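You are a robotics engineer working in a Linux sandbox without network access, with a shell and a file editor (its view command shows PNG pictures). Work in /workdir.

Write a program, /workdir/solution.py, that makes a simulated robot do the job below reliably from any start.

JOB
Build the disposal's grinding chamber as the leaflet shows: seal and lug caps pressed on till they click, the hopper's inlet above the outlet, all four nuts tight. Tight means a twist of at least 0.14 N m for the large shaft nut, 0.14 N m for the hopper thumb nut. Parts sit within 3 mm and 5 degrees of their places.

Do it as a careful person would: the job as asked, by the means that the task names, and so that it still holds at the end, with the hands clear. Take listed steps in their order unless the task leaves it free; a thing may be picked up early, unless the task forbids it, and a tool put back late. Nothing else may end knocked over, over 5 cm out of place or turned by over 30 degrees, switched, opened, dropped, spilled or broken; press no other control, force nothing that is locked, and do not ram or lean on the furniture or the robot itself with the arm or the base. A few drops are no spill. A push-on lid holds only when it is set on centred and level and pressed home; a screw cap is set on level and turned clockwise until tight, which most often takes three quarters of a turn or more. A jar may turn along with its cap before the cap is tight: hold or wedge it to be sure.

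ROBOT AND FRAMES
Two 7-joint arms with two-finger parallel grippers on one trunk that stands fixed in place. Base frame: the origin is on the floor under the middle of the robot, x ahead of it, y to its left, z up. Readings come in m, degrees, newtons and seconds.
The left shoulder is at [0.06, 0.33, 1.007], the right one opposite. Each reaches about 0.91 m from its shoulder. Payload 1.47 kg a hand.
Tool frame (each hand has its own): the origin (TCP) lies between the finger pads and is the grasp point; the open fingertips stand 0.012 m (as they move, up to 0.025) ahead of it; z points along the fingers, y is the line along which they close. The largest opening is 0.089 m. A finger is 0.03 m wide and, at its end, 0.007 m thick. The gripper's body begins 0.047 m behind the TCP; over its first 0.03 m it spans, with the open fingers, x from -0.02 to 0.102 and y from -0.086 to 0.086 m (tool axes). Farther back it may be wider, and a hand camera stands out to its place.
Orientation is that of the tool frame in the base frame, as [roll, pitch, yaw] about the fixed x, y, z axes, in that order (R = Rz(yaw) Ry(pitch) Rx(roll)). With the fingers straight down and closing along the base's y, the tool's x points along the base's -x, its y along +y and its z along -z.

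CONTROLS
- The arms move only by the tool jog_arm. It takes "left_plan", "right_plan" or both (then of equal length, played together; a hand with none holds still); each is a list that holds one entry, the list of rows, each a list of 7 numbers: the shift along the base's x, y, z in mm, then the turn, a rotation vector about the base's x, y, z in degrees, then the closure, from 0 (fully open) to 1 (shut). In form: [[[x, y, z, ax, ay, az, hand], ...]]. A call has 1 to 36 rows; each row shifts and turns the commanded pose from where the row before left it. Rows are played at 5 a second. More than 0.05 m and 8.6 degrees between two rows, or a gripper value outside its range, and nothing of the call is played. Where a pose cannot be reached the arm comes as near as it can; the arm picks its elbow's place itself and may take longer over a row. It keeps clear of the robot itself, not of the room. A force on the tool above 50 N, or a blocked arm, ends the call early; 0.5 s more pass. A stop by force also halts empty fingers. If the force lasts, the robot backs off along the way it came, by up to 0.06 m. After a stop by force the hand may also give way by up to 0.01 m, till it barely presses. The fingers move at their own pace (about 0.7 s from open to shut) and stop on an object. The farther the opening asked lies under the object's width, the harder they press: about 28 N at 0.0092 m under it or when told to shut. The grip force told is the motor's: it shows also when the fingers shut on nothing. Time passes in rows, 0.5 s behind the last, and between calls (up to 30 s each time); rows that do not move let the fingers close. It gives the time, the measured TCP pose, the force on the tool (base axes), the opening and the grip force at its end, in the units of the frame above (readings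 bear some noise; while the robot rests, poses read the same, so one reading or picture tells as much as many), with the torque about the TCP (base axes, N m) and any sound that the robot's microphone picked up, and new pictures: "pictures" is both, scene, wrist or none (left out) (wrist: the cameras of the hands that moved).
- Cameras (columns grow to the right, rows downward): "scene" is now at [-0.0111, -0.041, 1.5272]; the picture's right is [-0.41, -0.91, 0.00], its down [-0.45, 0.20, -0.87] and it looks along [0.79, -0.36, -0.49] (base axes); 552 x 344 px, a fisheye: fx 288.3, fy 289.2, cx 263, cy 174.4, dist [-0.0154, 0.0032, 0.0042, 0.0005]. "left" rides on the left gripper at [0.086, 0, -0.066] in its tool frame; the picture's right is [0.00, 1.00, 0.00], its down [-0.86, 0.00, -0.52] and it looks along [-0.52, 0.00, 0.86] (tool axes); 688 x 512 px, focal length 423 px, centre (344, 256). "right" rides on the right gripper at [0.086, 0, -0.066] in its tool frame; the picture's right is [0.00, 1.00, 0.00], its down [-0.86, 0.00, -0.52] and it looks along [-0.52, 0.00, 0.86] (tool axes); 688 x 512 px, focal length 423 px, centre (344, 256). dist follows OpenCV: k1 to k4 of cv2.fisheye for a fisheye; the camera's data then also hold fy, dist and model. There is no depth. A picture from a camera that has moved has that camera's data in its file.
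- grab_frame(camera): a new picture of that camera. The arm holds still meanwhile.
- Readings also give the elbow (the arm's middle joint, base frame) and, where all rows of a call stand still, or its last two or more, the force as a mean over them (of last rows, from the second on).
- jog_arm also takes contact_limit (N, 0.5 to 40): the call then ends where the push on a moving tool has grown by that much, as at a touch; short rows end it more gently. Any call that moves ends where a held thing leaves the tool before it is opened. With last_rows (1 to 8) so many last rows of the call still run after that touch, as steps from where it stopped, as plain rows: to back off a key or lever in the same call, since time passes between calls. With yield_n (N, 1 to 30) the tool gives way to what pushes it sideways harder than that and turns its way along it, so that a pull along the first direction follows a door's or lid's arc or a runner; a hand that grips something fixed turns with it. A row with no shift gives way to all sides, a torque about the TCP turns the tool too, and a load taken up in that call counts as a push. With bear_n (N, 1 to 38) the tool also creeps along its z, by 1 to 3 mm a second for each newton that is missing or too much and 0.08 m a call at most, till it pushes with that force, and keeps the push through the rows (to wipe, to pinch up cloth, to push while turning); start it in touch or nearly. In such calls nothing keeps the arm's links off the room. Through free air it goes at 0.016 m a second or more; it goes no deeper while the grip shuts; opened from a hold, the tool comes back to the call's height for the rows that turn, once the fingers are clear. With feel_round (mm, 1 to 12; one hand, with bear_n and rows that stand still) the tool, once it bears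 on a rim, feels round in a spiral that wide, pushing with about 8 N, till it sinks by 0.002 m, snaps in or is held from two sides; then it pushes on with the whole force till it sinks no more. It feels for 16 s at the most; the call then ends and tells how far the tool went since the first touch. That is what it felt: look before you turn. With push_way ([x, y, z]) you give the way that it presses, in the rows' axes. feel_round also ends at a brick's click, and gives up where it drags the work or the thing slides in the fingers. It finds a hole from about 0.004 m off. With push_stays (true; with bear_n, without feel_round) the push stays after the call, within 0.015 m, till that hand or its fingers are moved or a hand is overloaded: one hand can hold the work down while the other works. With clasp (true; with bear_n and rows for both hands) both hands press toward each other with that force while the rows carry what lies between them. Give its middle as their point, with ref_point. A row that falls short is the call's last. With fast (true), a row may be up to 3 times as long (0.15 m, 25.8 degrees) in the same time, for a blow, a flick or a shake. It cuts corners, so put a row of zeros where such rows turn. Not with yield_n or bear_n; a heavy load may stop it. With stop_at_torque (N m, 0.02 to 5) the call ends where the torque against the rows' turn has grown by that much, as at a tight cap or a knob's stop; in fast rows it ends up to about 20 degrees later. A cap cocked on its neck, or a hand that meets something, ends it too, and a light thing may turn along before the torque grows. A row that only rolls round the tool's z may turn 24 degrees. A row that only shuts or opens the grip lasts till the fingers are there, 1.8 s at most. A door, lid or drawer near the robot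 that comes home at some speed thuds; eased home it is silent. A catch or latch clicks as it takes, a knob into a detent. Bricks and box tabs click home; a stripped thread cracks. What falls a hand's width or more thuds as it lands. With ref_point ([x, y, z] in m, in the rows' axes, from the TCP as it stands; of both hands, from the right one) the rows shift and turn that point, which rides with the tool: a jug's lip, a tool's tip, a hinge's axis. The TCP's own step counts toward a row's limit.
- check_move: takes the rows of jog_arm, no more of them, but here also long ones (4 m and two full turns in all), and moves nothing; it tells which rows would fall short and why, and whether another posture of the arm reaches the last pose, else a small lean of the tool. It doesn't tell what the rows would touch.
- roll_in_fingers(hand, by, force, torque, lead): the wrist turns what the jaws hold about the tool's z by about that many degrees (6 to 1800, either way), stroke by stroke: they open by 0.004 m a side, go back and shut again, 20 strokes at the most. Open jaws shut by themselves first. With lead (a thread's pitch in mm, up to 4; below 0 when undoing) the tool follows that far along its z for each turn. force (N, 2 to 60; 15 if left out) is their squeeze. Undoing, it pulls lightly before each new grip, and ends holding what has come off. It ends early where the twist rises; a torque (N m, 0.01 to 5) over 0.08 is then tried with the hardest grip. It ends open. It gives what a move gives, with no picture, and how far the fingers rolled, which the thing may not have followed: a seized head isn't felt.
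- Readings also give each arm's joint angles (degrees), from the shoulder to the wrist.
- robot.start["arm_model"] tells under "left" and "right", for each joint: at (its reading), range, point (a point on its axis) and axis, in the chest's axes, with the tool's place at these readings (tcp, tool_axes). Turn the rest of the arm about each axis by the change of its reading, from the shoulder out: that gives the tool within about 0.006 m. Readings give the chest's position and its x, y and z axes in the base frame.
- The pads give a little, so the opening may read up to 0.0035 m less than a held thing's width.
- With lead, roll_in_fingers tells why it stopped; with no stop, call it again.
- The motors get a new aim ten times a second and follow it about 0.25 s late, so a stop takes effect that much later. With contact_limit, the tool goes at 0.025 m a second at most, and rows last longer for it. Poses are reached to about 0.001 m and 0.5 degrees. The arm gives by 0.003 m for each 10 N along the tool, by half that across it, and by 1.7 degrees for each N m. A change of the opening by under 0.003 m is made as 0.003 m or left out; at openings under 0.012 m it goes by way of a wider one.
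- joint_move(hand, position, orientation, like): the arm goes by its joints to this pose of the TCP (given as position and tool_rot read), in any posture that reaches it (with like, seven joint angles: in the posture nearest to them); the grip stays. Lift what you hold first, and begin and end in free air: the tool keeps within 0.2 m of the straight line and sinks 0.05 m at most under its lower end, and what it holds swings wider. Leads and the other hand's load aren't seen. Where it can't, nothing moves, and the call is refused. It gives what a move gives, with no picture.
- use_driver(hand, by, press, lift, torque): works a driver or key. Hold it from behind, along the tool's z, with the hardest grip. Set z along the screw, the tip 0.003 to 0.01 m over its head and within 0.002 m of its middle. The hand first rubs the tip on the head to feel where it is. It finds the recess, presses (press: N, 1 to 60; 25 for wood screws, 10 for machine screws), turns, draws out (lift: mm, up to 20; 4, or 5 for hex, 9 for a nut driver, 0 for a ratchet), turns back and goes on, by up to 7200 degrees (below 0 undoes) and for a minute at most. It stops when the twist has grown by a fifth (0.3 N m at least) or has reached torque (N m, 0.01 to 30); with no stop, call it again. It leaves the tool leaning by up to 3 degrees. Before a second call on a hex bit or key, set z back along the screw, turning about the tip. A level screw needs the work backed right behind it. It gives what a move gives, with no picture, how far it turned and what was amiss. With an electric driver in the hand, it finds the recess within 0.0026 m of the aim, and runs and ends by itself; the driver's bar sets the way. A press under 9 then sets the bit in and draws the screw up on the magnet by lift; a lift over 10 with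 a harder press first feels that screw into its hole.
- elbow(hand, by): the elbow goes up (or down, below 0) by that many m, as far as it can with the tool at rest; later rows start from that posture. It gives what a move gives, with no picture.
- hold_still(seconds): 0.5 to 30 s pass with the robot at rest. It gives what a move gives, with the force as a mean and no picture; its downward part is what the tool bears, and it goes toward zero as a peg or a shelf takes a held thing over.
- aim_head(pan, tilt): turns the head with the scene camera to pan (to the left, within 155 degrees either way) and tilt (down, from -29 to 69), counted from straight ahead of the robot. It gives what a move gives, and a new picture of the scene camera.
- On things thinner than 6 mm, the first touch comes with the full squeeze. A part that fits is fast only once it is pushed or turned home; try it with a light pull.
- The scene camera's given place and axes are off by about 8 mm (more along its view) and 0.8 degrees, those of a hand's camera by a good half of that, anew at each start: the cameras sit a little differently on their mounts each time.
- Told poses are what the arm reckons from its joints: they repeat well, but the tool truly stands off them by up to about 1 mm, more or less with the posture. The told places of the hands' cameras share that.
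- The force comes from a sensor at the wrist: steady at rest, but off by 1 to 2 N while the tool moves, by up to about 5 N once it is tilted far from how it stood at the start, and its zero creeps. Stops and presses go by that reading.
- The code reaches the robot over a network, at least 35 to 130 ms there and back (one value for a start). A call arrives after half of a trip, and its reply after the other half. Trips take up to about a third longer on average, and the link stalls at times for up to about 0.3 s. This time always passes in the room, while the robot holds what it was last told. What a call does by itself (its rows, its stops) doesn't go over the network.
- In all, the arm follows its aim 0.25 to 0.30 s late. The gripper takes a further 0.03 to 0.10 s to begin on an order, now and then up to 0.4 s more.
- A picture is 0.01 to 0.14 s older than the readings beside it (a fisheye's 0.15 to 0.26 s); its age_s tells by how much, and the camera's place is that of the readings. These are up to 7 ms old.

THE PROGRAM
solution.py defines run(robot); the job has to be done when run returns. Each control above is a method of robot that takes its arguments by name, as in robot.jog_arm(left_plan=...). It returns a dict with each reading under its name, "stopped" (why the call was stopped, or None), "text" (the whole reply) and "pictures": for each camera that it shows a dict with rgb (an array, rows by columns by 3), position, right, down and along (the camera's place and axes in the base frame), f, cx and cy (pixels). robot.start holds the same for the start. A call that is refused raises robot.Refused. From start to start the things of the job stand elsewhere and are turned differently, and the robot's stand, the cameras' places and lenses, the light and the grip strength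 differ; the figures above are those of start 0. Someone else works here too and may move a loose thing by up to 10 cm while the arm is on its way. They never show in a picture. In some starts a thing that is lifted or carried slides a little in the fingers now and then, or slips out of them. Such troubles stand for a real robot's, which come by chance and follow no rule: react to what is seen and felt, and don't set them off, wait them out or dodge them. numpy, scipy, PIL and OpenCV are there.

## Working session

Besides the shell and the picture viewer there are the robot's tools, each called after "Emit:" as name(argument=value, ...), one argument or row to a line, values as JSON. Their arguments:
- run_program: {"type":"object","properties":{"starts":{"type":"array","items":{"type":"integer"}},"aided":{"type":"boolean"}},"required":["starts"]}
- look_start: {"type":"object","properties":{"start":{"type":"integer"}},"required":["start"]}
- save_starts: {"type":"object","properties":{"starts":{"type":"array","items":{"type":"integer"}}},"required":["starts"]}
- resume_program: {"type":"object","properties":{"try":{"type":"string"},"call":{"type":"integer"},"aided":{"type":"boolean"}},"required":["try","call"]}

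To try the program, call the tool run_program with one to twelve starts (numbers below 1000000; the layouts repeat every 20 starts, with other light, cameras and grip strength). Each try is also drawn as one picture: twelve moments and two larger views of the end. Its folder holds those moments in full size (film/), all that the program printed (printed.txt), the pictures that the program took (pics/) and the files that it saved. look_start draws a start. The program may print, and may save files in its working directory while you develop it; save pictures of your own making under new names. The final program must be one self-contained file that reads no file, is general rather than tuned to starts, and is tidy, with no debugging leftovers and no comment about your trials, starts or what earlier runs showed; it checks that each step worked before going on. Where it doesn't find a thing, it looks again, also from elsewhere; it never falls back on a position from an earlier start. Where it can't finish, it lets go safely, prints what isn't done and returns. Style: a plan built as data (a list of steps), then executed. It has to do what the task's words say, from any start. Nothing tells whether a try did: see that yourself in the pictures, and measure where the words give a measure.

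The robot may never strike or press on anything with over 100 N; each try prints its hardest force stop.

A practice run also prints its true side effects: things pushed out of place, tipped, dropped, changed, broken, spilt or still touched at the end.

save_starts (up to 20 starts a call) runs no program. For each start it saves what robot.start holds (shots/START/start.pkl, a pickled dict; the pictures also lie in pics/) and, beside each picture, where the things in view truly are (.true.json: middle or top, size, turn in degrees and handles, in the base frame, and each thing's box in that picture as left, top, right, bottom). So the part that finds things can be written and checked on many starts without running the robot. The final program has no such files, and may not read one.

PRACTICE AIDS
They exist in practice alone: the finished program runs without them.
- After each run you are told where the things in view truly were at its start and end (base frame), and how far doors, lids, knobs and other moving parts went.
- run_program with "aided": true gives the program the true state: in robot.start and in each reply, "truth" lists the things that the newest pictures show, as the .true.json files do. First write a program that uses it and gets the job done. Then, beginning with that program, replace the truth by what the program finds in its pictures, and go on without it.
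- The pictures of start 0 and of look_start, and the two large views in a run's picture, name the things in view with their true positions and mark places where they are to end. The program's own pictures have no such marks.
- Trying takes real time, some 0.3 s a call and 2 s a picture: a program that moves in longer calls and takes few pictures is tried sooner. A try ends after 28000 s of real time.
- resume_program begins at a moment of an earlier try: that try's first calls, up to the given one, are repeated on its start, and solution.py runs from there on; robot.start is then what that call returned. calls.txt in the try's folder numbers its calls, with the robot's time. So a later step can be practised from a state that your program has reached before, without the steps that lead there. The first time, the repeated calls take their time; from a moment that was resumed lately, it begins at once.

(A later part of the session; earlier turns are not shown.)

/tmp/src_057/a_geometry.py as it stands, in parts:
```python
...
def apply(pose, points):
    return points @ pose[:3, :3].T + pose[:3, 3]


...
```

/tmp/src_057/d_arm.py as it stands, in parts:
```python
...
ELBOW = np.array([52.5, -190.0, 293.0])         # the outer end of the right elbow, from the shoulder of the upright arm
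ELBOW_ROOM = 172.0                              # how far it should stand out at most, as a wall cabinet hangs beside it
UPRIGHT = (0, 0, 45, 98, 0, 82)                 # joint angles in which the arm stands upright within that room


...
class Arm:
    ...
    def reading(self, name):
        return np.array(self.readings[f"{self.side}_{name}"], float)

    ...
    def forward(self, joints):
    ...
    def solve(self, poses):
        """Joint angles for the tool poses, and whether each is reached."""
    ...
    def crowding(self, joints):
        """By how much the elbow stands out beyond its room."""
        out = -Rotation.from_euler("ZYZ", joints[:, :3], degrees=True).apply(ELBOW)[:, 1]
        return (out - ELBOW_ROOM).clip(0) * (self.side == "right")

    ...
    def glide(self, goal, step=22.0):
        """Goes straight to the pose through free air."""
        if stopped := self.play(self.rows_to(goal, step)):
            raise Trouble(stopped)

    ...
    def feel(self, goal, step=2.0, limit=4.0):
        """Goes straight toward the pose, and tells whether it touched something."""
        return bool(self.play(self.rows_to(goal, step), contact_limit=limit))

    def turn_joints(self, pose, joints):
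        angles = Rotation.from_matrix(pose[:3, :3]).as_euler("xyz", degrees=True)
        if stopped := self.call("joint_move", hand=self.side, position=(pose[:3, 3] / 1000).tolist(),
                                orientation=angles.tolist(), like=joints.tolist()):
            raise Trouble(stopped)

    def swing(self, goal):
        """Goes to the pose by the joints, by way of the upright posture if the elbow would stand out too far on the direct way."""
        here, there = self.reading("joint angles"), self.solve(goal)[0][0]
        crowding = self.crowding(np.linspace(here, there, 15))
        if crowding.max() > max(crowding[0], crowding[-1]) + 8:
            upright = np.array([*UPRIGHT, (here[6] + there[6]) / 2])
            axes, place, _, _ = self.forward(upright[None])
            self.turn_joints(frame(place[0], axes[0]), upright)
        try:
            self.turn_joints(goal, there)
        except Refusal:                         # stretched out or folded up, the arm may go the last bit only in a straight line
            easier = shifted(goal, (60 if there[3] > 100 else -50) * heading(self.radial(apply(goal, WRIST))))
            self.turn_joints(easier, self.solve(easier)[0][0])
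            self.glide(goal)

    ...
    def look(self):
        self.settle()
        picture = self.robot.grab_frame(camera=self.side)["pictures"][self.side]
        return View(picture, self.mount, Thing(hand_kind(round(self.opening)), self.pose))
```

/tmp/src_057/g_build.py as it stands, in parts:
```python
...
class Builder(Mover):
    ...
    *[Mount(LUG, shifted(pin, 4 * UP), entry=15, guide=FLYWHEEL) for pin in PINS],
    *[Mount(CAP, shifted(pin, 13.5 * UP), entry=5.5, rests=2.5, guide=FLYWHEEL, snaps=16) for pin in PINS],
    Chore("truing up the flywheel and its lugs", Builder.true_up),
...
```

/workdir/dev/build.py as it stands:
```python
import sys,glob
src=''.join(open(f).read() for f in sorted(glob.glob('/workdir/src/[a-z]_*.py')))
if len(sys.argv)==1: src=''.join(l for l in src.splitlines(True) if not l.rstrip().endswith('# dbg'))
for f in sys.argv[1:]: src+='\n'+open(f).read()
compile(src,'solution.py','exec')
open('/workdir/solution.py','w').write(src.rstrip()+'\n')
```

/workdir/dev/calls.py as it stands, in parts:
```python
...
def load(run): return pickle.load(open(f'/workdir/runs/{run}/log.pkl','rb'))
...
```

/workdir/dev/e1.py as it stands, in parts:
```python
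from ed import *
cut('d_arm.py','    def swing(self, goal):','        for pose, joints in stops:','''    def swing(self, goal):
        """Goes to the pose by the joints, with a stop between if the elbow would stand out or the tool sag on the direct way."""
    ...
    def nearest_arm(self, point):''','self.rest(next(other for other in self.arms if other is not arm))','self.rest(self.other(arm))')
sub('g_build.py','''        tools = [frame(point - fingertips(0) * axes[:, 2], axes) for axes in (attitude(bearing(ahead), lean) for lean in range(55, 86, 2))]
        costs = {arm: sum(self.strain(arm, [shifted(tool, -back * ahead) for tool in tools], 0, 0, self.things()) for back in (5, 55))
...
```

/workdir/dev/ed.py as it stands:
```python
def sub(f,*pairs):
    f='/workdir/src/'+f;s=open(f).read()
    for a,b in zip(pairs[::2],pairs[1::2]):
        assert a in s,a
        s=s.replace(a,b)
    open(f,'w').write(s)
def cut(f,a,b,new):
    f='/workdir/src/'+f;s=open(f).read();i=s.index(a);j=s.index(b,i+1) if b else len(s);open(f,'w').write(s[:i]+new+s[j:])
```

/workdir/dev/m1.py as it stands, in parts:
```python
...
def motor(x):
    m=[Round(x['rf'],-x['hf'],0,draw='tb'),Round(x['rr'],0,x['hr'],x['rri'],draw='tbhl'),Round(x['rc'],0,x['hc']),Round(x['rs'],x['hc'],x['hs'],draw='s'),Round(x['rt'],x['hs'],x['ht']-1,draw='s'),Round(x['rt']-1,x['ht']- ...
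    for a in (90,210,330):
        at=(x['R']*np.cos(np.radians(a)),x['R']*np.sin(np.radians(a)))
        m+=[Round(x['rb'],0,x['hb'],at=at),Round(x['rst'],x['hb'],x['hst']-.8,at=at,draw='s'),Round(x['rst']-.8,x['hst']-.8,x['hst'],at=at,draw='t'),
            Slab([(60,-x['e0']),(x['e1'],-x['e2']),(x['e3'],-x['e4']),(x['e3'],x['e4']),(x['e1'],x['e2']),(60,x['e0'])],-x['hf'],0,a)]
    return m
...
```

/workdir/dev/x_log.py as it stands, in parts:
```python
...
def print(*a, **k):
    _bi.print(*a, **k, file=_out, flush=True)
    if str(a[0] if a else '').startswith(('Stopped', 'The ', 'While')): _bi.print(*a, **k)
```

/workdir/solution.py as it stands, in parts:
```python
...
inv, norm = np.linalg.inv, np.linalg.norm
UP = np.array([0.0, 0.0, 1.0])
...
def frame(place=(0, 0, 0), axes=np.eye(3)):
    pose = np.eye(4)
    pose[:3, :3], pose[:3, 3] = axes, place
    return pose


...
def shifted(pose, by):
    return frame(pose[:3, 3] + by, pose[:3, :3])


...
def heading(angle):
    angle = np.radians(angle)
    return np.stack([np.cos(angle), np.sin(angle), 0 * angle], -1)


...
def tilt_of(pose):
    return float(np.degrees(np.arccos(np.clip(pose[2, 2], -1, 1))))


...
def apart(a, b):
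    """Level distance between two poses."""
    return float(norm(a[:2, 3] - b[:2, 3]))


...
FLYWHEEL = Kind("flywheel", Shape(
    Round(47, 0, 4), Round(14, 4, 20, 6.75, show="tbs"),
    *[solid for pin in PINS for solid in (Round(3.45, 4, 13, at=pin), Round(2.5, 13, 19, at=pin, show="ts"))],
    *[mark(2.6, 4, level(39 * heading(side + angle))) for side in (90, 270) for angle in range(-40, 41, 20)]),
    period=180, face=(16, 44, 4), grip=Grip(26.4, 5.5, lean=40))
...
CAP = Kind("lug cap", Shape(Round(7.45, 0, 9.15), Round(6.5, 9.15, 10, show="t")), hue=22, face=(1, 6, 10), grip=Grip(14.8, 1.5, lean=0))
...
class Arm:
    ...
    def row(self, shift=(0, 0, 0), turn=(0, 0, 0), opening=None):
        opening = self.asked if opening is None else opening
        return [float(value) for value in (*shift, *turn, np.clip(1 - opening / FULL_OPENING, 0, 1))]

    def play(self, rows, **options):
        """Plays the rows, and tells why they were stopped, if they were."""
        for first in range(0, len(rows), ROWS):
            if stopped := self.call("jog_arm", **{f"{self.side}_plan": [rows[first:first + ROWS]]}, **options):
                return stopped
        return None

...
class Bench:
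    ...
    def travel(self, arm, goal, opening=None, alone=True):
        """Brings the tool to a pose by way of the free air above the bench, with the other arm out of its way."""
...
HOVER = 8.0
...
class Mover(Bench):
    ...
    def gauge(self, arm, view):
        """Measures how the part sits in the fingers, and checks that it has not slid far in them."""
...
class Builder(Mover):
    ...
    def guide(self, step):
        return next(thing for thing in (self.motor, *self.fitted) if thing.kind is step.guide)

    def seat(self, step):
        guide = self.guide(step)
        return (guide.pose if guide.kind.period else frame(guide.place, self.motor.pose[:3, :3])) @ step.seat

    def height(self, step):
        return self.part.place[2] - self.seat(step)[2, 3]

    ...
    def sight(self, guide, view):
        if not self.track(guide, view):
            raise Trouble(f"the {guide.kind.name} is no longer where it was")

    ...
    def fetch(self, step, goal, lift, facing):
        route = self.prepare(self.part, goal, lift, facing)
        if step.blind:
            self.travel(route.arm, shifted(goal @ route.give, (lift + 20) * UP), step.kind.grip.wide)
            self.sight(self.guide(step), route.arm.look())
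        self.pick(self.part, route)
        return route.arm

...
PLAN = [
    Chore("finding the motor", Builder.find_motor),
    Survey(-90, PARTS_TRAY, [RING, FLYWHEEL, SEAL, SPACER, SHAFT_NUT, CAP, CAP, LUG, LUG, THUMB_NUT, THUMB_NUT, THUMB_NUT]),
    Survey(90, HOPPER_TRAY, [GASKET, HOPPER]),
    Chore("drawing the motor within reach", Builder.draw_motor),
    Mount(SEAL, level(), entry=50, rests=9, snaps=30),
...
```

View /tmp/a.png

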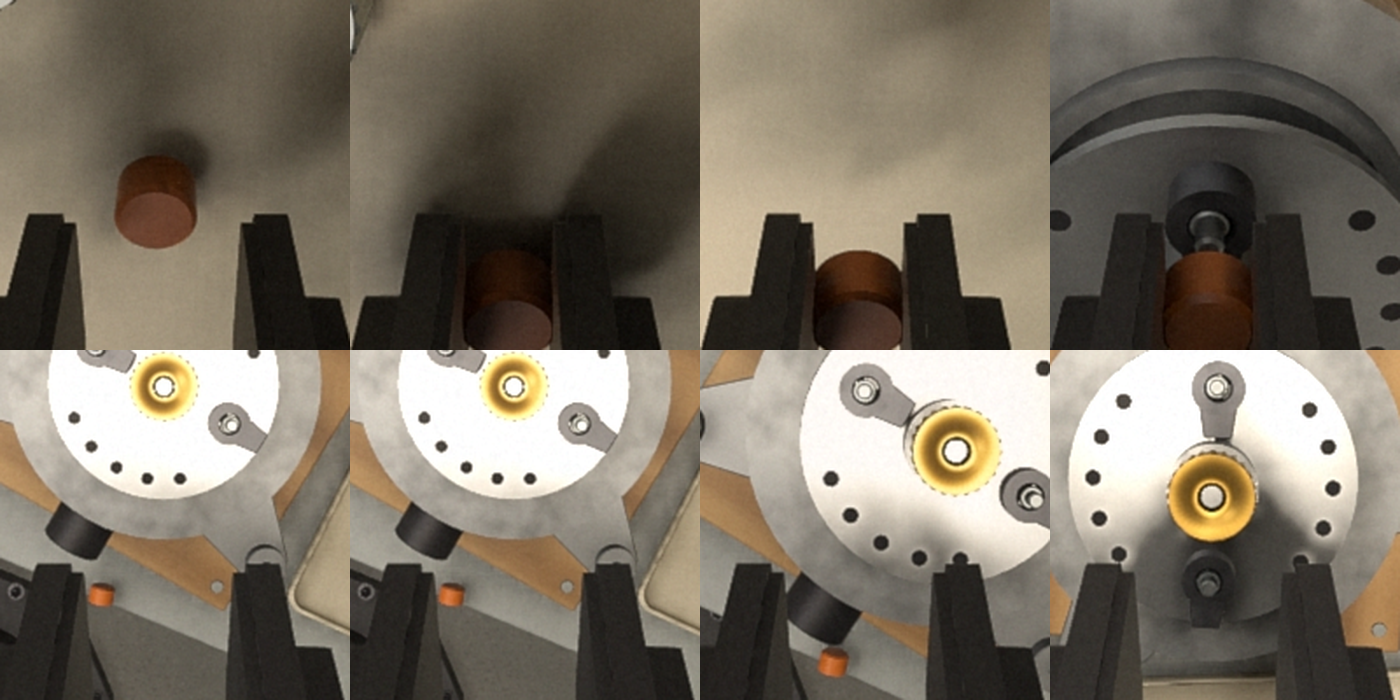

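```bash
cd /workdir/dev; export OMP_NUM_THREADS=1; grep -h -B3 -A3 FELT ../runs/0[3-5]*/out.txt | cut -c1-110 | tail -42; grep -A3 "RETURN" ../runs/057_start257/out.txt; cat > t32.py <<'E'
from calls import *
def out(j): return -Rotation.from_euler("ZYZ", np.array(j)[...,:3], degrees=True).apply(ELBOW)[...,1]
U=np.array([*UPRIGHT,0.])
for run in sorted(glob.glob('/workdir/runs/0[345]*')):
    try: L=load(run.split('/')[-1])
    except Exception: continue
    j0=np.array(L[0]['reply']['right_joint angles'])
    if L[0]['reply']['clock']>1: continue
    E=[e for e in L if 'reply' in e and e['name'] in('jog_arm','joint_move') and ('right_plan' in e['args'] or e['args'].get('hand')=='right')]
    if not E: continue
    o=[out(e['reply']['right_joint angles']) for e in E]
    k=int(np.argmax(o)); st=[e['step'] for e in L if e['name']=='step' and e['n']<E[k]['n']]
    if out(j0)>175 or max(o)>200:
        print(run[-12:],'start',round(out(j0)),j0[:3],'to upright max',round(out(np.linspace(j0,U,30)).max()),'| later max',round(max(o)),'step',st[-1:], E[k]['name'],E[k]['reply']['right_joint angles'][:4], [ (e['n'],round(out(e['reply']['right_joint angles']))) for e in E if 'blocked' in (e['reply'].get('stopped') or '')][:3])
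E
python3 t32.py
```

```text
  CONFIRM  [ 0.  -0.1 -0.1] 0.0  0.79
Fitted: shaft spacer, 0.1 mm off.
--
  track motor [ 0.1  0.  -0. ] 0.0 0.85
  down [-0.3  0.8 27.1] 0
  again [-0.2  1.1 27.4] 0
  FELT [-0.1 -0.1 -0.5] [-0.2 -0.1  0.4]
  track motor [ 0.2 -0.2  0.1] -0.0 0.81
  CONFIRM  [-0.1  0.1  0.1] -0.0  0.77
Fitted: shaft spacer, 0.2 mm off.
--
  track motor [ 0.   0.2 -0.1] 0.0 0.83
  down [-0.2  0.2 26.4] 0
  again [-0.   0.2 26.6] 0
  FELT [-0.6  0.2 -0.1] [-0.8  0.1  1.2]
  track motor [-0.2 -0.2 -0.1] 0.0 0.79
  CONFIRM  [ 0.1 -0.2  0.2] 0.0  0.81
Fitted: shaft spacer, 0.3 mm off.
--
  firm [-0.8  0.8 -0.1] 1.9 0.8
  down [ 0.4 -0.5 10.7] 1
  again [ 0.3 -0.5 10.7] 0
  FELT [ 0.2 -1.4  4.7] [-0.3 -0.3  1.1]
..............[-0.9 M0.06 F1]{5 7 12 9 18 19 20 } stroke 72
  track motor [-0.2  0.2  0.1] 0.0 0.6
  CONFIRM  [-0.   0.5  0.8] -0.0  0.95
--
  track motor [ 0.1 -0.3 -0.1] -0.0 0.83
  down [-0.3  0.5 26.7] 0
  again [-0.3  0.4 26.7] 0
  FELT [-0.6 -0.3  0. ] [0.2 0.4 0.6]
  track motor [-0.2 -0.   0.2] 0.0 0.81
  CONFIRM  [ 0.1 -0.4  0.3] 0.0  0.76
Fitted: shaft spacer, 0.6 mm off.
--
  firm [-1.2  0.2 -0. ] 0.2 0.85
  down [ 0.   0.4 11.7] 0
  again [ 0.   0.5 11.8] 0
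  FELT [-0.8 -0.3  5.4] [-0.1 -1.6  0.3]
..........[-0.3 M-0.06 F1]{8 21 } stroke 68
  track motor [-0.  -0.  -0.1] 0.0 0.83
  CONFIRM  [ 0.5 -0.1  0.6] 0.0  0.91
#19@685 RETURN [74.5 46.5 -0. ] 88.3
   lean right 59 0.0 56 7.0
   joints [-24 -20  20 148 -82 -36  65] [ 46  42 -35 156 -23 -77  19] [ 48  47 -35 129 -24 -58  31] [  0.   0. 237.]
  search 0 0 0 0 [-1. -0. -2.] 0.76
/031_start46 start -125 [-85.7 -36.7  -2.4] to upright max 159 | later max 224 step [4] jog_arm [-27.2, 26.7, -22.6, 114.7] []
/032_start46 start -125 [-85.7 -36.7  -2.4] to upright max 159 | later max 224 step [4] jog_arm [-26.8, 26.9, -22.9, 114.6] []
/033_start46 start -125 [-85.7 -36.7  -2.4] to upright max 159 | later max 223 step [4] jog_arm [-26.6, 26.7, -23.1, 114.8] []
/035_start61 start 56 [-61.8 -28.4  41.7] to upright max 137 | later max 207 step [6] jog_arm [-9.4, 15.8, 3.6, 133.4] []
/035_start62 start 194 [ 15.  -21.5   2.7] to upright max 194 | later max 189 step [18] jog_arm [9.3, 7.7, -18.0, 95.0] []
/035_start64 start 71 [-61.7 -25.6  45.4] to upright max 137 | later max 207 step [19] jog_arm [-17.4, 45.9, 38.4, 154.9] []
/035_start66 start -125 [-85.8 -36.6  -2.4] to upright max 159 | later max 236 step [16] jog_arm [-64.3, 16.0, 16.8, 134.4] []
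/035_start68 start 3 [-61.  -39.   44.2] to upright max 127 | later max 205 step [17] jog_arm [-25.3, 5.4, 21.0, 150.5] []
/035_start70 start 234 [ 30.3 -27.7 -12.6] to upright max 234 | later max 192 step [18] jog_arm [8.4, 5.9, -20.0, 97.2] []
038_start101 start -38 [-57.3 -49.8  34.9] to upright max 127 | later max 213 step [6] jog_arm [-14.1, 15.9, 8.2, 133.4] []
038_start104 start 246 [ 32.7 -30.4 -15.3] to upright max 246 | later max 192 step [2] jog_arm [3.3, 1.0, -6.3, 124.0] []
038_start106 start 12 [-57.8 -37.2  18.9] to upright max 145 | later max 234 step [6] jog_arm [-31.1, 34.8, -27.3, 107.1] []
038_start115 start 41 [-49.  -36.4  39.6] to upright max 128 | later max 204 step [18] jog_arm [-3.8, 22.3, -6.4, 124.0] []
038_start116 start 62 [-61.9 -27.1  39.7] to upright max 140 | later max 202 step [17] jog_arm [-25.9, 3.7, 21.3, 151.5] []
038_start119 start 281 [ 44.9 -37.9 -24. ] to upright max 281 | later max 217 step [5] jog_arm [-16.5, 16.0, 8.8, 134.1] []
043_start121 start 16 [-54.8 -39.4  37.3] to upright max 130 | later max 241 step [6] jog_arm [-63.2, 11.1, 58.2, 130.6] [(156, 231), (171, 241), (185, 234)]
044_start126 start -97 [-67.9 -38.4 -16.6] to upright max 162 | later max 236 step [16] jog_arm [-64.4, 15.9, 16.9, 134.8] []
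044_start128 start 91 [-60.5 -22.   44.2] to upright max 141 | later max 204 step [17] jog_arm [-24.7, 5.1, 20.3, 150.0] []
044_start136 start -46 [-58.4 -50.7  36.6] to upright max 125 | later max 202 step [17] jog_arm [-26.2, 3.8, 21.5, 151.4] []
044_start139 start 35 [-54.1 -35.6  39.2] to upright max 130 | later max 224 step [7] jog_arm [-19.4, 16.8, 4.7, 132.4] []
044_start141 start 86 [-76.5 -20.2  53.5] to upright max 144 | later max 217 step [6] jog_arm [-16.9, 16.0, 10.9, 133.5] []
053_start201 start 39 [-70.  -29.2  42.6] to upright max 139 | later max 216 step [6] jog_arm [-16.5, 16.0, 10.4, 133.4] []
053_start202 start 193 [ 10.2 -23.2   4.1] to upright max 193 | later max 203 step [19] jog_arm [37.1, -20.7, -7.4, 151.6] [(667, 202), (670, 200), (671, 192)]
053_start203 start 240 [ 27.5 -31.1 -12.3] to upright max 240 | later max 186 step [18] jog_arm [10.8, 11.3, -25.9, 91.2] []
053_start206 start -102 [-70.6 -37.9 -14.5] to upright max 162 | later max 235 step [16] jog_arm [-64.2, 15.8, 16.6, 135.0] []
053_start209 start -3 [-57.5 -42.1  33. ] to upright max 132 | later max 228 step [18] jog_arm [-32.6, 13.1, 5.2, 126.6] []
055_start229 start 126 [-66.5 -13.7  40.4] to upright max 160 | later max 213 step [19] jog_arm [-20.2, 51.9, 42.7, 157.2] []
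055_start231 start 188 [  8.1 -23.3   6.2] to upright max 188 | later max 193 step [18] jog_arm [7.7, 5.8, -19.5, 97.1] []
055_start233 start 7 [-64.2 -36.5  52.8] to upright max 124 | later max 203 step [9] jog_arm [-15.7, 9.6, 15.2, 131.8] []
055_start234 start 185 [  6.8 -23.2   7.9] to upright max 185 | later max 189 step [7] jog_arm [5.1, 2.1, -4.9, 112.6] []
055_start235 start 239 [ 33.2 -27.8 -14.8] to upright max 239 | later max 206 step [18] jog_arm [-5.3, 22.2, -4.8, 123.8] []
055_start237 start 196 [ 10.7 -25.2   3.1] to upright max 196 | later max 193 step [19] jog_arm [35.8, -15.3, -9.5, 133.7] [(823, 188)]
057_start243 start 245 [ 36.9 -23.6 -26. ] to upright max 245 | later max 192 step [16] jog_arm [6.6, 4.8, -12.4, 98.8] []
057_start244 start 98 [-61.4 -20.3  46.5] to upright max 142 | later max 203 step [18] jog_arm [-23.8, 6.5, 23.6, 136.6] []
057_start249 start 51 [-60.2 -29.8  41.3] to upright max 135 | later max 222 step [18] jog_arm [-26.7, 11.4, 14.6, 129.8] []
057_start252 start 239 [ 36.4 -21.8 -25.1] to upright max 239 | later max 174 step [2] jog_arm [20.6, 10.3, -24.2, 109.5] []
057_start253 start 216 [ 20.1 -34.    2.2] to upright max 216 | later max 204 step [0] jog_arm [17.7, -27.9, 2.3, 115.5] [(2, 204), (6, 202), (10, 200)]
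057_start255 start 31 [-59.5 -34.1  39.6] to upright max 133 | later max 204 step [18] jog_arm [-3.8, 22.4, -6.4, 123.4] []
057_start257 start 5 [-61.  -38.6  42.2] to upright max 129 | later max 214 step [19] jog_arm [-14.9, 37.5, 26.9, 158.7] []
```

```bash
cd /workdir/dev; cat res.py; cat x_tw.py | head -30; cat ed.py; python3 calls.py 057_start250 288 316 | cut -c1-120 | tail -8; python3 - <<'E'
from calls import *
L=load('057_start253')
class R: start=L[0]['reply']
a=Arm(R,'right')
for j in ([0,0,45,98,0,82,0],[-20,-28,45,118,20,85,0],[-22,-28,48,118,20,82,-150],[-25,-25,50,115,19,81,0]):
    ax,p,_,_=a.forward(np.array([j],float)); print(j,p.round(),ax[0][:,2].round(2), a.crowding(np.array([j],float)))
def pt(j): return Rotation.from_euler("ZYZ", np.array(j)[...,:3], degrees=True).apply(ELBOW)
T=np.array([-25,-25,50.])
for s in ([20.1,-34,2.2],[15,-21.5,2.7],[30.3,-27.7,-12.6],[44.9,-37.9,-24],[8,-23,6],[36.9,-23.6,-26],[37,-20,-7]):
    P=pt(np.linspace(s,T,11)); print(s,P[0].round(),(P[1]-P[0]).round(),(P[3]-P[0]).round(),P[-1].round())
E
```

```text
"""res.py RUN STEP: builds solution.py to resume at that step; prints the call"""
import sys,pickle,os,numpy as np
run,k=sys.argv[1],int(sys.argv[2]);L=pickle.load(open(f'/workdir/runs/{run}/log.pkl','rb'))
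if len(sys.argv)>3:
    e=[e for e in L if e['n']==int(sys.argv[3]) and 'state' in e][0];s=dict(e['state']);pass
else: e=[e for e in L if e['name']=='step' and e['step']==k][0];s=e['saved']
d=dict(step=k,things=[(n,p.tolist(),l,f) for n,p,l,f in s['things']],mounts=[(m.tolist(),c) for m,c in s['mounts']],home=None if s['home'] is None else s['home'].tolist())
os.system('python3 /workdir/dev/build.py /workdir/dev/x_log.py')
open('/workdir/solution.py','a').write(f'_RESUME = {d!r}\n');print('call',e['n'],'(+ the earlier offset, if that try was resumed itself)')
def _measure(b, arm):
    (wheel,), lugs = ([t for t in b.fitted if t.kind is kind] for kind in (FLYWHEEL, LUG))
    view = b.overlook(arm, wheel.place, 200, wrap(yaw_of(b.motor.pose) + 90 - arm.radial(wheel.place), 180))
    b.sight(b.motor, view); b.sight(wheel, view)
    for lug in lugs: lug.pose = b.examine(lug, view, range(-12, 13, 6)).pose
    return np.array([wrap(yaw_of(t.pose) - yaw_of(b.motor.pose), t.kind.period) for t in (wheel, *lugs)])
def _tw(b, arm, part, angle, under, wait):
    grip = part.kind.grip
    tools = [level(part.place, yaw_of(part.pose)) @ grasp(grip, azimuth, 0) for azimuth in (0, 180)]
    tool = tools[b.strain(arm, tools, grip.wide, 30, b.things()).argmin()]
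    b.travel(arm, shifted(tool, 35 * UP), grip.wide)
    arm.feel(tool, 3)
    arm.open_to(grip.width + 3.2 - under); arm.open_to(grip.width - under); arm.settle()
    got = arm.opening, float(arm.reading("finger_force"))
    arm.glide(level(part.place, angle) @ level(-part.place) @ arm.pose, 1)
    if wait: arm.call("hold_still", seconds=wait)
    arm.open_to(grip.width + 3.2 - under)
    b.let_go(arm, grip)
    return got
def _exp(b):
    arm = b.main; lugs = [t for t in b.fitted if t.kind is LUG]; a = _measure(b, arm)
    for under, wait in _VARIANTS:
        _bi.print('under', under, 'wait', wait)
        for i in range(6):
            k = i % 2; ask = -a[1 + k] if abs(a[1 + k]) > 2 else -3 * np.sign(a[1 + k])
            got = _tw(b, arm, lugs[k], ask, under, wait); n = _measure(b, arm); d = n - a; a = n
            _bi.print('  %d w%.1f F%.0f ask %.1f lug %.1f other %.1f wheel %.1f' % (k, *got, ask, d[1 + k], d[2 - k], d[0]))
    raise SystemError('end')
PLAN[12].do = _exp
_VARIANTS = [(1.0, 0), (0.3, 0), (1.0, 1.5)]
def sub(f,*pairs):
    f='/workdir/src/'+f;s=open(f).read()
    for a,b in zip(pairs[::2],pairs[1::2]):
        assert a in s,a
        s=s.replace(a,b)
    open(f,'w').write(s)
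def cut(f,a,b,new):
    f='/workdir/src/'+f;s=open(f).read();i=s.index(a);j=s.index(b,i+1) if b else len(s);open(f,'w').write(s[:i]+new+s[j:])
300 544 jog_a r 5 [  0.1  -0.7 -16.9   0.3  -0.1   0. ] {'contact_limit': 4.0} -> [ 618.9 -367.   792.5] az-30 w24.8 F [
303 547 jog_a r 3 [  0.2   0.5 -10.5  -0.2  -0.1  -0.1] {'contact_limit': 4.0} -> [ 618.7 -366.8  782.4] az-30 w24.8 F [
304 549 jog_a r 7 [  0.4   0.3 -12.8  -0.2  -0.1   0. ] {'contact_limit': 4.0} -> [ 619.4 -367.1  769.3] az-30 w24.8 F [
305 550 jog_a r 1 [0. 0. 0. 0. 0. 0.]  -> [ 619.3 -367.1  769.3] az-30 w14.9 F [-0.7 -0.3  0.9] M0.01 
309 554 jog_a r 4 [ 0.  0. 40.  0.  0.  0.]  -> [ 618.9 -367.   809.6] az-30 w14.9 F [-0.9 -0.2  0.4] M-0.01 
312 557 jog_a r 8 [  0.   0. 174.   0.   0.   0.]  -> [ 619.1 -367.   983.5] az-30 w14.9 F [-0.4  0.1  1.1] M0.01 
313 560 joint r    -> [618.2 -58.6 983.4] az84 w14.9 F [-0.3 -0.9  1. ] M0.00 
314 561 jog_a r 3 [ -0.   -0.3 -50.5  -0.1  -0.   -0.1]  -> [618.8 -58.9 933. ] az84 w14.9 F [-0.3  0.   1. ] M0.00 
[0, 0, 45, 98, 0, 82, 0] [[ 398.    9. 1082.]] [ 0.  0. -1.] [0.]
[-20, -28, 45, 118, 20, 85, 0] [[ 359.  -97. 1065.]] [-0.03 -0.   -1.  ] [0.]
[-22, -28, 48, 118, 20, 82, -150] [[ 369.  -88. 1060.]] [ 0.01 -0.01 -1.  ] [0.]
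[-25, -25, 50, 115, 19, 81, 0] [[ 390.  -87. 1067.]] [ 0.02  0.01 -1.  ] [0.]
[20.1, -34, 2.2] [ -43. -216.  276.] [-2. 14. 10.] [-1. 42. 28.] [  0. -91. 341.]
[15, -21.5, 2.7] [  -0. -194.  295.] [-3.  8.  5.] [-6. 27. 16.] [  0. -91. 341.]
[30.3, -27.7, -12.6] [ -11. -234.  264.] [-5. 13. 10.] [-12.  40.  30.] [  0. -91. 341.]
[44.9, -37.9, -24] [  -6. -281.  213.] [-13.  17.  20.] [-31.  55.  56.] [  0. -91. 341.]
[8, -23, 6] [ -22. -188.  298.] [0. 9. 5.] [ 2. 27. 15.] [  0. -91. 341.]
[36.9, -23.6, -26] [  -4. -245.  254.] [-5. 11. 10.] [-12.  37.  31.] [  0. -91. 341.]
[37, -20, -7] [  59. -200.  285.] [-11.   6.   6.] [-30.  22.  19.] [  0. -91. 341.]
```

```bash
cd /workdir/dev; export OMP_NUM_THREADS=1; python3 - <<'E'
from ed import *
sub('d_arm.py','''UPRIGHT = (0, 0, 45, 98, 0, 82)                 # joint angles in which the arm stands upright within that room
''','''UPRIGHT = (0, 0, 45, 98, 0, 82)                 # joint angles in which the arm stands upright within that room,
TUCKED = (-25, -25, 50, 115, 19, 81)            # and in which it leans back with the elbow well in
''')
cut('d_arm.py','    def swing(','        try:\n            self.turn_joints(goal','''    def take_posture(self, joints):
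        axes, place, _, _ = self.forward(joints[None])
        self.turn_joints(frame(place[0], axes[0]), joints)

    def swing(self, goal):
        """Goes to the pose by the joints, by way of other postures if the elbow would stand out too far on the direct way."""
        here, there = self.reading("joint angles"), self.solve(goal)[0][0]
        if here[1] < -10 and self.crowding(here[None])[0]:      # the elbow may stand behind the cabinet's handles
            self.take_posture(here := np.array([*TUCKED, here[6]]))
        crowding = self.crowding(np.linspace(here, there, 15))
        if crowding.max() > max(crowding[0], crowding[-1]) + 8:
            self.take_posture(np.array([*UPRIGHT, (here[6] + there[6]) / 2]))
''')
E
cat > x_cap.py <<'E'
def _exp(b):
    step = PLAN[10]
    b.part = part = min((t for t in b.loose if t.kind is CAP), key=lambda t: apart(t.pose, b.motor.pose))
    arm = b.fetch(step, b.seat(step), step.entry + HOVER, {})
    b.travel(arm, shifted(b.seat(step), (step.entry + HOVER) * UP) @ inv(arm.hold))
    hold = arm.hold.copy()
    for pace, limit, dx, dy in _TRIALS:
        try: b.gauge(arm, view := arm.look())
        except Trouble as t: _bi.print(t)
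        m = (arm.hold[:3, 3] - hold[:3, 3]).round(1), round(tilt_of(inv(hold) @ arm.hold), 1)
        b.sight(b.guide(step), view)
        arm.hold = hold
        tool = shifted(b.seat(step) @ inv(hold), np.array([dx, dy, 0.]))
        arm.glide(shifted(tool, (step.entry + 3) * UP), 4)
        arm.feel(shifted(tool, -3 * UP), pace, limit)
        _bi.print(pace, limit, (dx, dy), 'gauge', *m, 'down', (part.place - b.seat(step)[:3, 3]).round(1), arm.reading('force'), arm.clicked)
        if arm.clicked: break
        arm.feel(shifted(arm.pose, (step.entry + HOVER - b.height(step)) * UP), 3, 9)
    raise SystemError('end')
PLAN[10].do = _exp
_TRIALS = [(0.7, 2.5, x, y) for x, y in [(0,0),(0,1),(0,-1),(1,0),(-1,0),(0,0),(0,1.7),(0,-1.7),(1.7,0),(-1.7,0),(0,2.5),(0,-2.5),(2.5,0),(-2.5,0),(0,0)]] + [(1.8, 4, x, y) for x, y in [(0,2.5),(2.5,0),(0,1.7),(0,-1.7),(1.7,0),(0,1),(0,0)]]
E
python3 res.py 057_start250 10; cat x_cap.py >> ../solution.py
```

```text
call 293 (+ the earlier offset, if that try was resumed itself)
```

Emit:
resume_program(
  try="057_start250",
  call=293,
)

```text
start 250: the program ran to its end; ended at 746 s after 143 calls; force stops 0; side effects: none; picture: runs/058_start250/film.png
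truly, at the start (base frame, m): compact disposal motor middle [0.688, -0.076, 0.825], turned -96.0 degrees; shaft spacer middle [0.564, -0.309, 0.749], turned -92.0 degrees; flywheel middle [0.779, -0.408, 0.754], turned -92.0 degrees; swivel lug middle [0.624, -0.258, 0.748], turned -92.0 degrees; swivel lug middle [0.622, -0.314, 0.748], turned -92.0 degrees; grind ring middle [0.779, -0.286, 0.762], turned -92.0 degrees; body gasket middle [0.62, 0.23, 0.756], turned -85.0 degrees; hopper middle [0.777, 0.19, 0.796], turned -85.0 degrees; shaft seal middle [0.566, -0.253, 0.748], turned -92.0 degrees; large shaft nut middle [0.562, -0.365, 0.75], turned -92.0 degrees; lug cap middle [0.62, -0.367, 0.749], turned -92.0 degrees; lug cap middle [0.618, -0.423, 0.749], turned -92.0 degrees; hopper thumb nut middle [0.56, -0.421, 0.75], turned -92.0 degrees; hopper thumb nut middle [0.68, -0.313, 0.75], turned -92.0 degrees; hopper thumb nut middle [0.678, -0.369, 0.75], turned -92.0 degrees
truly, at the end (base frame, m): compact disposal motor middle [0.617, -0.092, 0.825], turned -97.0 degrees; shaft spacer middle [0.615, -0.091, 0.875], turned -67.0 degrees; flywheel middle [0.615, -0.092, 0.89], turned -98.0 degrees; swivel lug middle [0.619, -0.065, 0.889], turned -97.0 degrees; swivel lug middle [0.61, -0.125, 0.889], turned -100.0 degrees; grind ring middle [0.779, -0.286, 0.762], turned -92.0 degrees; body gasket middle [0.62, 0.23, 0.756], turned -85.0 degrees; hopper middle [0.777, 0.19, 0.796], turned -85.0 degrees; shaft seal middle [0.615, -0.092, 0.866], turned -84.0 degrees; large shaft nut middle [0.615, -0.092, 0.907], turned 0.0 degrees; lug cap middle [0.621, -0.367, 0.749], turned -95.0 degrees; hopper thumb nut middle [0.68, -0.313, 0.75], turned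 -92.0 degrees; hopper thumb nut middle [0.678, -0.369, 0.75], turned -92.0 degrees
0.7 2.5 (0, 0) gauge [-0.2 -0.5  0. ] 0.0 down [ 0.1 -0.2  0.2] [-0.6 -1.5  1.4] False
0.7 2.5 (0, 1) gauge [-0.2 -0.3  0. ] 0.1 down [0.2 0.1 3.7] [-0.6 -1.5  1.8] False
0.7 2.5 (0, -1) gauge [-0.2 -0.3 -0. ] 0.1 down [-0.1 -0.6 -0.1] [-0.7 -1.   1.9] False
0.7 2.5 (1, 0) gauge [-0.2 -0.7  0. ] 0.1 down [ 1.4 -0.5  3.4] [-0.9 -0.8  1.6] False
0.7 2.5 (-1, 0) gauge [-0.1 -0.3 -0. ] 0.1 down [-0.7 -0.5  2.7] [-1.1 -0.4  1. ] False
0.7 2.5 (0, 0) gauge [-0.4 -0.5  0. ] 0.0 down [ 0.3 -0.2  3.2] [-0.9 -1.2  1.9] False
0.7 2.5 (0, 1.7) gauge [-0.4 -0.5 -0. ] 0.0 down [0.2 0.  3.3] [-0.7 -0.7  1.8] False
0.7 2.5 (0, -1.7) gauge [ 0.1 -0.6  0. ] 0.0 down [-0.1 -1.4 -0.1] [-0.9 -0.6  2.6] False
0.7 2.5 (1.7, 0) gauge [-0.3 -0.7  0. ] 0.1 down [ 1.8 -0.3  3. ] [-1.  -1.   1.7] False
0.7 2.5 (-1.7, 0) gauge [-0.2 -0.2 -0. ] 0.1 down [-1.5  0.4  4. ] [-0.8 -0.1  1.8] False
0.7 2.5 (0, 2.5) gauge [-0.1 -0.4  0. ] 0.0 down [0.2 3.  4.3] [-0.9 -0.5  1.8] False
0.7 2.5 (0, -2.5) gauge [-0.  -0.4 -0. ] 0.1 down [-0.1 -1.6  3. ] [-1.   0.6  1.6] False
0.7 2.5 (2.5, 0) gauge [-0.1 -0.4 -0. ] 0.1 down [ 2.2 -0.   3.2] [-1.1 -0.5  1.5] False
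0.7 2.5 (-2.5, 0) gauge [-0.4 -0.1 -0. ] 0.0 down [-2.2  0.2  4.5] [-0.6 -0.1  2. ] False
0.7 2.5 (0, 0) gauge [-0.4 -0.5 -0. ] 0.1 down [-0.2 -0.3 -0.5] [-0.4 -0.6  2.1] False
1.8 4 (0, 2.5) gauge [-0.4 -0.6 -0. ] 0.1 down [0.7 2.6 4.1] [-0.5 -0.1  2. ] False
1.8 4 (2.5, 0) gauge [-0.5 -0.4 -0. ] 0.0 down [1.7 0.2 2.8] [-1.5 -1.   2. ] False
1.8 4 (0, 1.7) gauge [-0.  -0.2 -0. ] 0.1 down [0.7 2.  4.1] [-0.7 -0.3  2.1] False
1.8 4 (0, -1.7) gauge [ 0.2 -0.5 -0. ] 0.1 down [ 0.2 -1.1 -0.7] [-0.9  0.4  3.6] False
1.8 4 (1.7, 0) gauge [-0.5 -0.4 -0. ] 0.1 down [ 1.3 -0.4  1.9] [-0.7 -0.6  1.3] False
1.8 4 (0, 1) gauge [ 0.  -0.1 -0. ] 0.1 down [-0.2  0.2  2.4] [-0.9 -1.1  0.5] False
1.8 4 (0, 0) gauge [-0.5 -0.6  0. ] 0.0 down [ 1.1 -0.5 -0.5] [-0.6 -1.   3.9] False
Stopped while fitting a lug cap: end.
```

```bash
cd /workdir/dev; python3 - <<'E'
s=open('x_cap.py').read()
s=s.replace("""        if arm.clicked: break
""","""        if b.height(step) > 2:
            t0 = arm.readings['clock']
            arm.play([arm.row()] * 3, bear_n=8, feel_round=3, push_way=[0, 0, -1])
            _bi.print('     FELT', (part.place - b.seat(step)[:3, 3]).round(1), arm.reading('force'), round(arm.readings['clock'] - t0), arm.clicked, (arm.readings['stopped'] or '')[:0], re.findall(r'(?:felt|feel|sank|sunk)[^\\n]*', arm.readings['text'])[:1])
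            arm.feel(shifted(arm.pose, (-3 - b.height(step)) * UP), 1.8, 4)
            _bi.print('     then', (part.place - b.seat(step)[:3, 3]).round(1), arm.reading('force'), arm.clicked)
        if arm.clicked: break
""")
s=s[:s.index('_TRIALS = ')]+"_TRIALS = [(1.8, 4, x, y) for x, y in [(0,1),(1.2,0),(-1.2,0),(0,1.7),(0,-2.5),(1.7,1),(-1.7,1),(0,2.5),(2.5,0),(-2.5,0),(1,1),(-1,1)]]\n"
open('x_cap.py','w').write(s)
E
python3 res.py 057_start250 10; cat x_cap.py >> ../solution.py
```

```text
call 293 (+ the earlier offset, if that try was resumed itself)
```

Emit:
resume_program(
  try="057_start250",
  call=293,
)

```text
start 250: the program ran to its end; ended at 603 s after 49 calls; force stops 0; side effects: none; picture: runs/059_start250/film.png
truly, at the start (base frame, m): compact disposal motor middle [0.688, -0.076, 0.825], turned -96.0 degrees; shaft spacer middle [0.564, -0.309, 0.749], turned -92.0 degrees; flywheel middle [0.779, -0.408, 0.754], turned -92.0 degrees; swivel lug middle [0.624, -0.258, 0.748], turned -92.0 degrees; swivel lug middle [0.622, -0.314, 0.748], turned -92.0 degrees; grind ring middle [0.779, -0.286, 0.762], turned -92.0 degrees; body gasket middle [0.62, 0.23, 0.756], turned -85.0 degrees; hopper middle [0.777, 0.19, 0.796], turned -85.0 degrees; shaft seal middle [0.566, -0.253, 0.748], turned -92.0 degrees; large shaft nut middle [0.562, -0.365, 0.75], turned -92.0 degrees; lug cap middle [0.62, -0.367, 0.749], turned -92.0 degrees; lug cap middle [0.618, -0.423, 0.749], turned -92.0 degrees; hopper thumb nut middle [0.56, -0.421, 0.75], turned -92.0 degrees; hopper thumb nut middle [0.68, -0.313, 0.75], turned -92.0 degrees; hopper thumb nut middle [0.678, -0.369, 0.75], turned -92.0 degrees
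truly, at the end (base frame, m): compact disposal motor middle [0.617, -0.092, 0.825], turned -97.0 degrees; flywheel middle [0.615, -0.092, 0.89], turned -94.0 degrees; grind ring middle [0.779, -0.286, 0.762], turned -92.0 degrees; body gasket middle [0.62, 0.23, 0.756], turned -85.0 degrees; hopper middle [0.777, 0.19, 0.796], turned -85.0 degrees; large shaft nut middle [0.615, -0.092, 0.907], turned 0.0 degrees
1.8 4 (0, 1) gauge [-0.6 -0.4  0. ] 0.0 down [0.9 0.4 0.1] [-0.8 -0.7  1.5] False
1.8 4 (1.2, 0) gauge [-0.9 -0.5 -0. ] 0.0 down [1.  0.5 0.1] [-0.9 -1.   1.8] False
1.8 4 (-1.2, 0) gauge [-0.4 -0.4  0. ] 0.0 down [-1.   0.1  0.1] [ 0.  -0.6  1.7] False
1.8 4 (0, 1.7) gauge [-0.7 -0.3 -0. ] 0.1 down [0.2 0.8 2.5] [-0.8 -1.2  0.6] False
     FELT [ 0.7  0.4 -1.1] [-0.1 -1.7  1.8] 4 True  ['sank and bears again, or is held from two sides; the commanded pose is now the measured one']
     then [ 0.9  0.4 -1.2] [-1.4 -3.1  4.4] True
Stopped while fitting a lug cap: end.
```

```bash
cd /workdir/dev; python3 - <<'E'
from ed import *
sub('g_build.py','entry=5.5, rests=2.5, guide=FLYWHEEL','entry=5.5, guide=FLYWHEEL')
E
cat > x_cap2.py <<'E'
import os as _os
_rng = np.random.default_rng(int.from_bytes(_os.urandom(4), 'big'))
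_ins = Builder.insert
def _insert(b, arm, step):
    g = b.gauge; off = _rng.uniform(1.6, 2.4) * heading(_rng.uniform(0, 360)) + (0, 0.7, 0)
    def gauge(arm, view):
        g(arm, view); arm.hold = inv(arm.pose) @ shifted(arm.pose @ arm.hold, -off)
        _bi.print('aim off by', off.round(1))
    b.gauge = gauge
    try: _ins(b, arm, step)
    finally: del b.gauge
Builder.insert = _insert
def _end(b): raise SystemError('end')
PLAN[12].do = _end
_p = print
def print(*a, **k):
    if str(a[0]).strip().startswith(('down', 'again', 'FELT', 'press', 'CONFIRM', 'Fitted')): _bi.print(*a, **k)
    _p(*a, **k)
Builder.withdraw = lambda b, s: None
E
python3 res.py 057_start250 10; cat x_cap2.py >> ../solution.py
```

```text
call 293 (+ the earlier offset, if that try was resumed itself)
```

Emit:
resume_program(
  try="057_start250",
  call=293,
)

```text
start 250: the program ran to its end; ended at 621 s after 65 calls; force stops 0; side effects: none; picture: runs/060_start250/film.png
truly, at the start (base frame, m): compact disposal motor middle [0.688, -0.076, 0.825], turned -96.0 degrees; shaft spacer middle [0.564, -0.309, 0.749], turned -92.0 degrees; flywheel middle [0.779, -0.408, 0.754], turned -92.0 degrees; swivel lug middle [0.624, -0.258, 0.748], turned -92.0 degrees; swivel lug middle [0.622, -0.314, 0.748], turned -92.0 degrees; grind ring middle [0.779, -0.286, 0.762], turned -92.0 degrees; body gasket middle [0.62, 0.23, 0.756], turned -85.0 degrees; hopper middle [0.777, 0.19, 0.796], turned -85.0 degrees; shaft seal middle [0.566, -0.253, 0.748], turned -92.0 degrees; large shaft nut middle [0.562, -0.365, 0.75], turned -92.0 degrees; lug cap middle [0.62, -0.367, 0.749], turned -92.0 degrees; lug cap middle [0.618, -0.423, 0.749], turned -92.0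 degrees; hopper thumb nut middle [0.56, -0.421, 0.75], turned -92.0 degrees; hopper thumb nut middle [0.68, -0.313, 0.75], turned -92.0 degrees; hopper thumb nut middle [0.678, -0.369, 0.75], turned -92.0 degrees
truly, at the end (base frame, m): compact disposal motor middle [0.617, -0.092, 0.825], turned -97.0 degrees; flywheel middle [0.615, -0.091, 0.89], turned -92.0 degrees; swivel lug middle [0.616, -0.064, 0.889], turned -90.0 degrees; swivel lug middle [0.614, -0.125, 0.889], turned -94.0 degrees; grind ring middle [0.779, -0.286, 0.762], turned -92.0 degrees; body gasket middle [0.62, 0.23, 0.756], turned -85.0 degrees; hopper middle [0.777, 0.19, 0.796], turned -85.0 degrees; large shaft nut middle [0.615, -0.092, 0.907], turned 0.0 degrees; lug cap middle [0.616, -0.06, 0.899], turned 24.0 degrees; lug cap middle [0.614, -0.122, 0.899], turned 22.0 degrees; hopper thumb nut middle [0.56, -0.421, 0.75], turned -92.0 degrees; hopper thumb nut middle [0.68, -0.313, 0.75], turned -92.0 degrees; hopper thumb nut middle [0.678, -0.369, 0.75], turned -92.0 degrees; flywheel tray middle [0.681, -0.341, 0.745], turned -92.0 degrees; hopper tray middle [0.713, 0.203, 0.746], turned -85.0 degrees
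aim off by [-0.4  2.4  0. ]
  down [ 0.1 -0.3  4.8] 2
  again [ 0.8 -0.1  4.4] 2
  FELT [-1.1 -3.4 -1.4] [-0.9 -1.1  2.5]
  press 0 True -0.7 2
  CONFIRM  [0.1 0.5 0.6] -0.0  0.9
Fitted: lug cap, 0.8 mm off.
aim off by [1.8 0.2 0. ]
  down [-0.4 -0.5  2.1] 1
  again [ 0.1 -0.5 -0.8] 4
  press 0 True 0.5 3
  CONFIRM  [ 0.   0.1 -0.1] 0.0  0.89
Fitted: lug cap, 0.2 mm off.
Stopped while truing up the flywheel and its lugs: end.
```

Emit:
resume_program(
  try="057_start250",
  call=293,
)

```text
start 250: the program ran to its end; ended at 727 s after 114 calls; force stops 0; side effects: none; picture: runs/061_start250/film.png
truly, at the start (base frame, m): compact disposal motor middle [0.688, -0.076, 0.825], turned -96.0 degrees; shaft spacer middle [0.564, -0.309, 0.749], turned -92.0 degrees; flywheel middle [0.779, -0.408, 0.754], turned -92.0 degrees; swivel lug middle [0.624, -0.258, 0.748], turned -92.0 degrees; swivel lug middle [0.622, -0.314, 0.748], turned -92.0 degrees; grind ring middle [0.779, -0.286, 0.762], turned -92.0 degrees; body gasket middle [0.62, 0.23, 0.756], turned -85.0 degrees; hopper middle [0.777, 0.19, 0.796], turned -85.0 degrees; shaft seal middle [0.566, -0.253, 0.748], turned -92.0 degrees; large shaft nut middle [0.562, -0.365, 0.75], turned -92.0 degrees; lug cap middle [0.62, -0.367, 0.749], turned -92.0 degrees; lug cap middle [0.618, -0.423, 0.749], turned -92.0 degrees; hopper thumb nut middle [0.56, -0.421, 0.75], turned -92.0 degrees; hopper thumb nut middle [0.68, -0.313, 0.75], turned -92.0 degrees; hopper thumb nut middle [0.678, -0.369, 0.75], turned -92.0 degrees
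truly, at the end (base frame, m): compact disposal motor middle [0.617, -0.092, 0.825], turned -97.0 degrees; flywheel middle [0.615, -0.091, 0.89], turned -101.0 degrees; swivel lug middle [0.621, -0.065, 0.889], turned -99.0 degrees; swivel lug middle [0.609, -0.125, 0.889], turned -102.0 degrees; grind ring middle [0.779, -0.286, 0.762], turned -92.0 degrees; body gasket middle [0.62, 0.23, 0.756], turned -85.0 degrees; hopper middle [0.777, 0.19, 0.796], turned -85.0 degrees; large shaft nut middle [0.615, -0.092, 0.907], turned 0.0 degrees; lug cap middle [0.621, -0.061, 0.899], turned 14.0 degrees; lug cap middle [0.61, -0.122, 0.899], turned 20.0 degrees; hopper thumb nut middle [0.56, -0.421, 0.75], turned -92.0 degrees; hopper thumb nut middle [0.68, -0.313, 0.75], turned -92.0 degrees; hopper thumb nut middle [0.678, -0.369, 0.75], turned -92.0 degrees; flywheel tray middle [0.681, -0.341, 0.745], turned -92.0 degrees; hopper tray middle [0.713, 0.203, 0.746], turned -85.0 degrees
While fitting a lug cap: the lug cap has slid in the fingers.
aim off by [0.8 2.2 0. ]
  down [0.7 0.7 4.3] 2
  again [0.7 0.9 4. ] 3
  FELT [-1.9 -2.7 -1.6] [-0.5 -1.1  3.2]
  press 0 True -0.3 3
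  CONFIRM  [0.2 0.4 0.5] -0.0  0.87
Fitted: lug cap, 0.7 mm off.
aim off by [-0.8  2.6  0. ]
  down [0.3 0.1 3.7] 2
  again [0.7 0.1 3.6] 3
  FELT [-2.1 -3.5 -2.2] [0.2 0.2 3. ]
  press 0 True -0.8 3
  CONFIRM  [0.  0.2 0.1] 0.0  0.83
Fitted: lug cap, 0.2 mm off.
Stopped while truing up the flywheel and its lugs: end.
```

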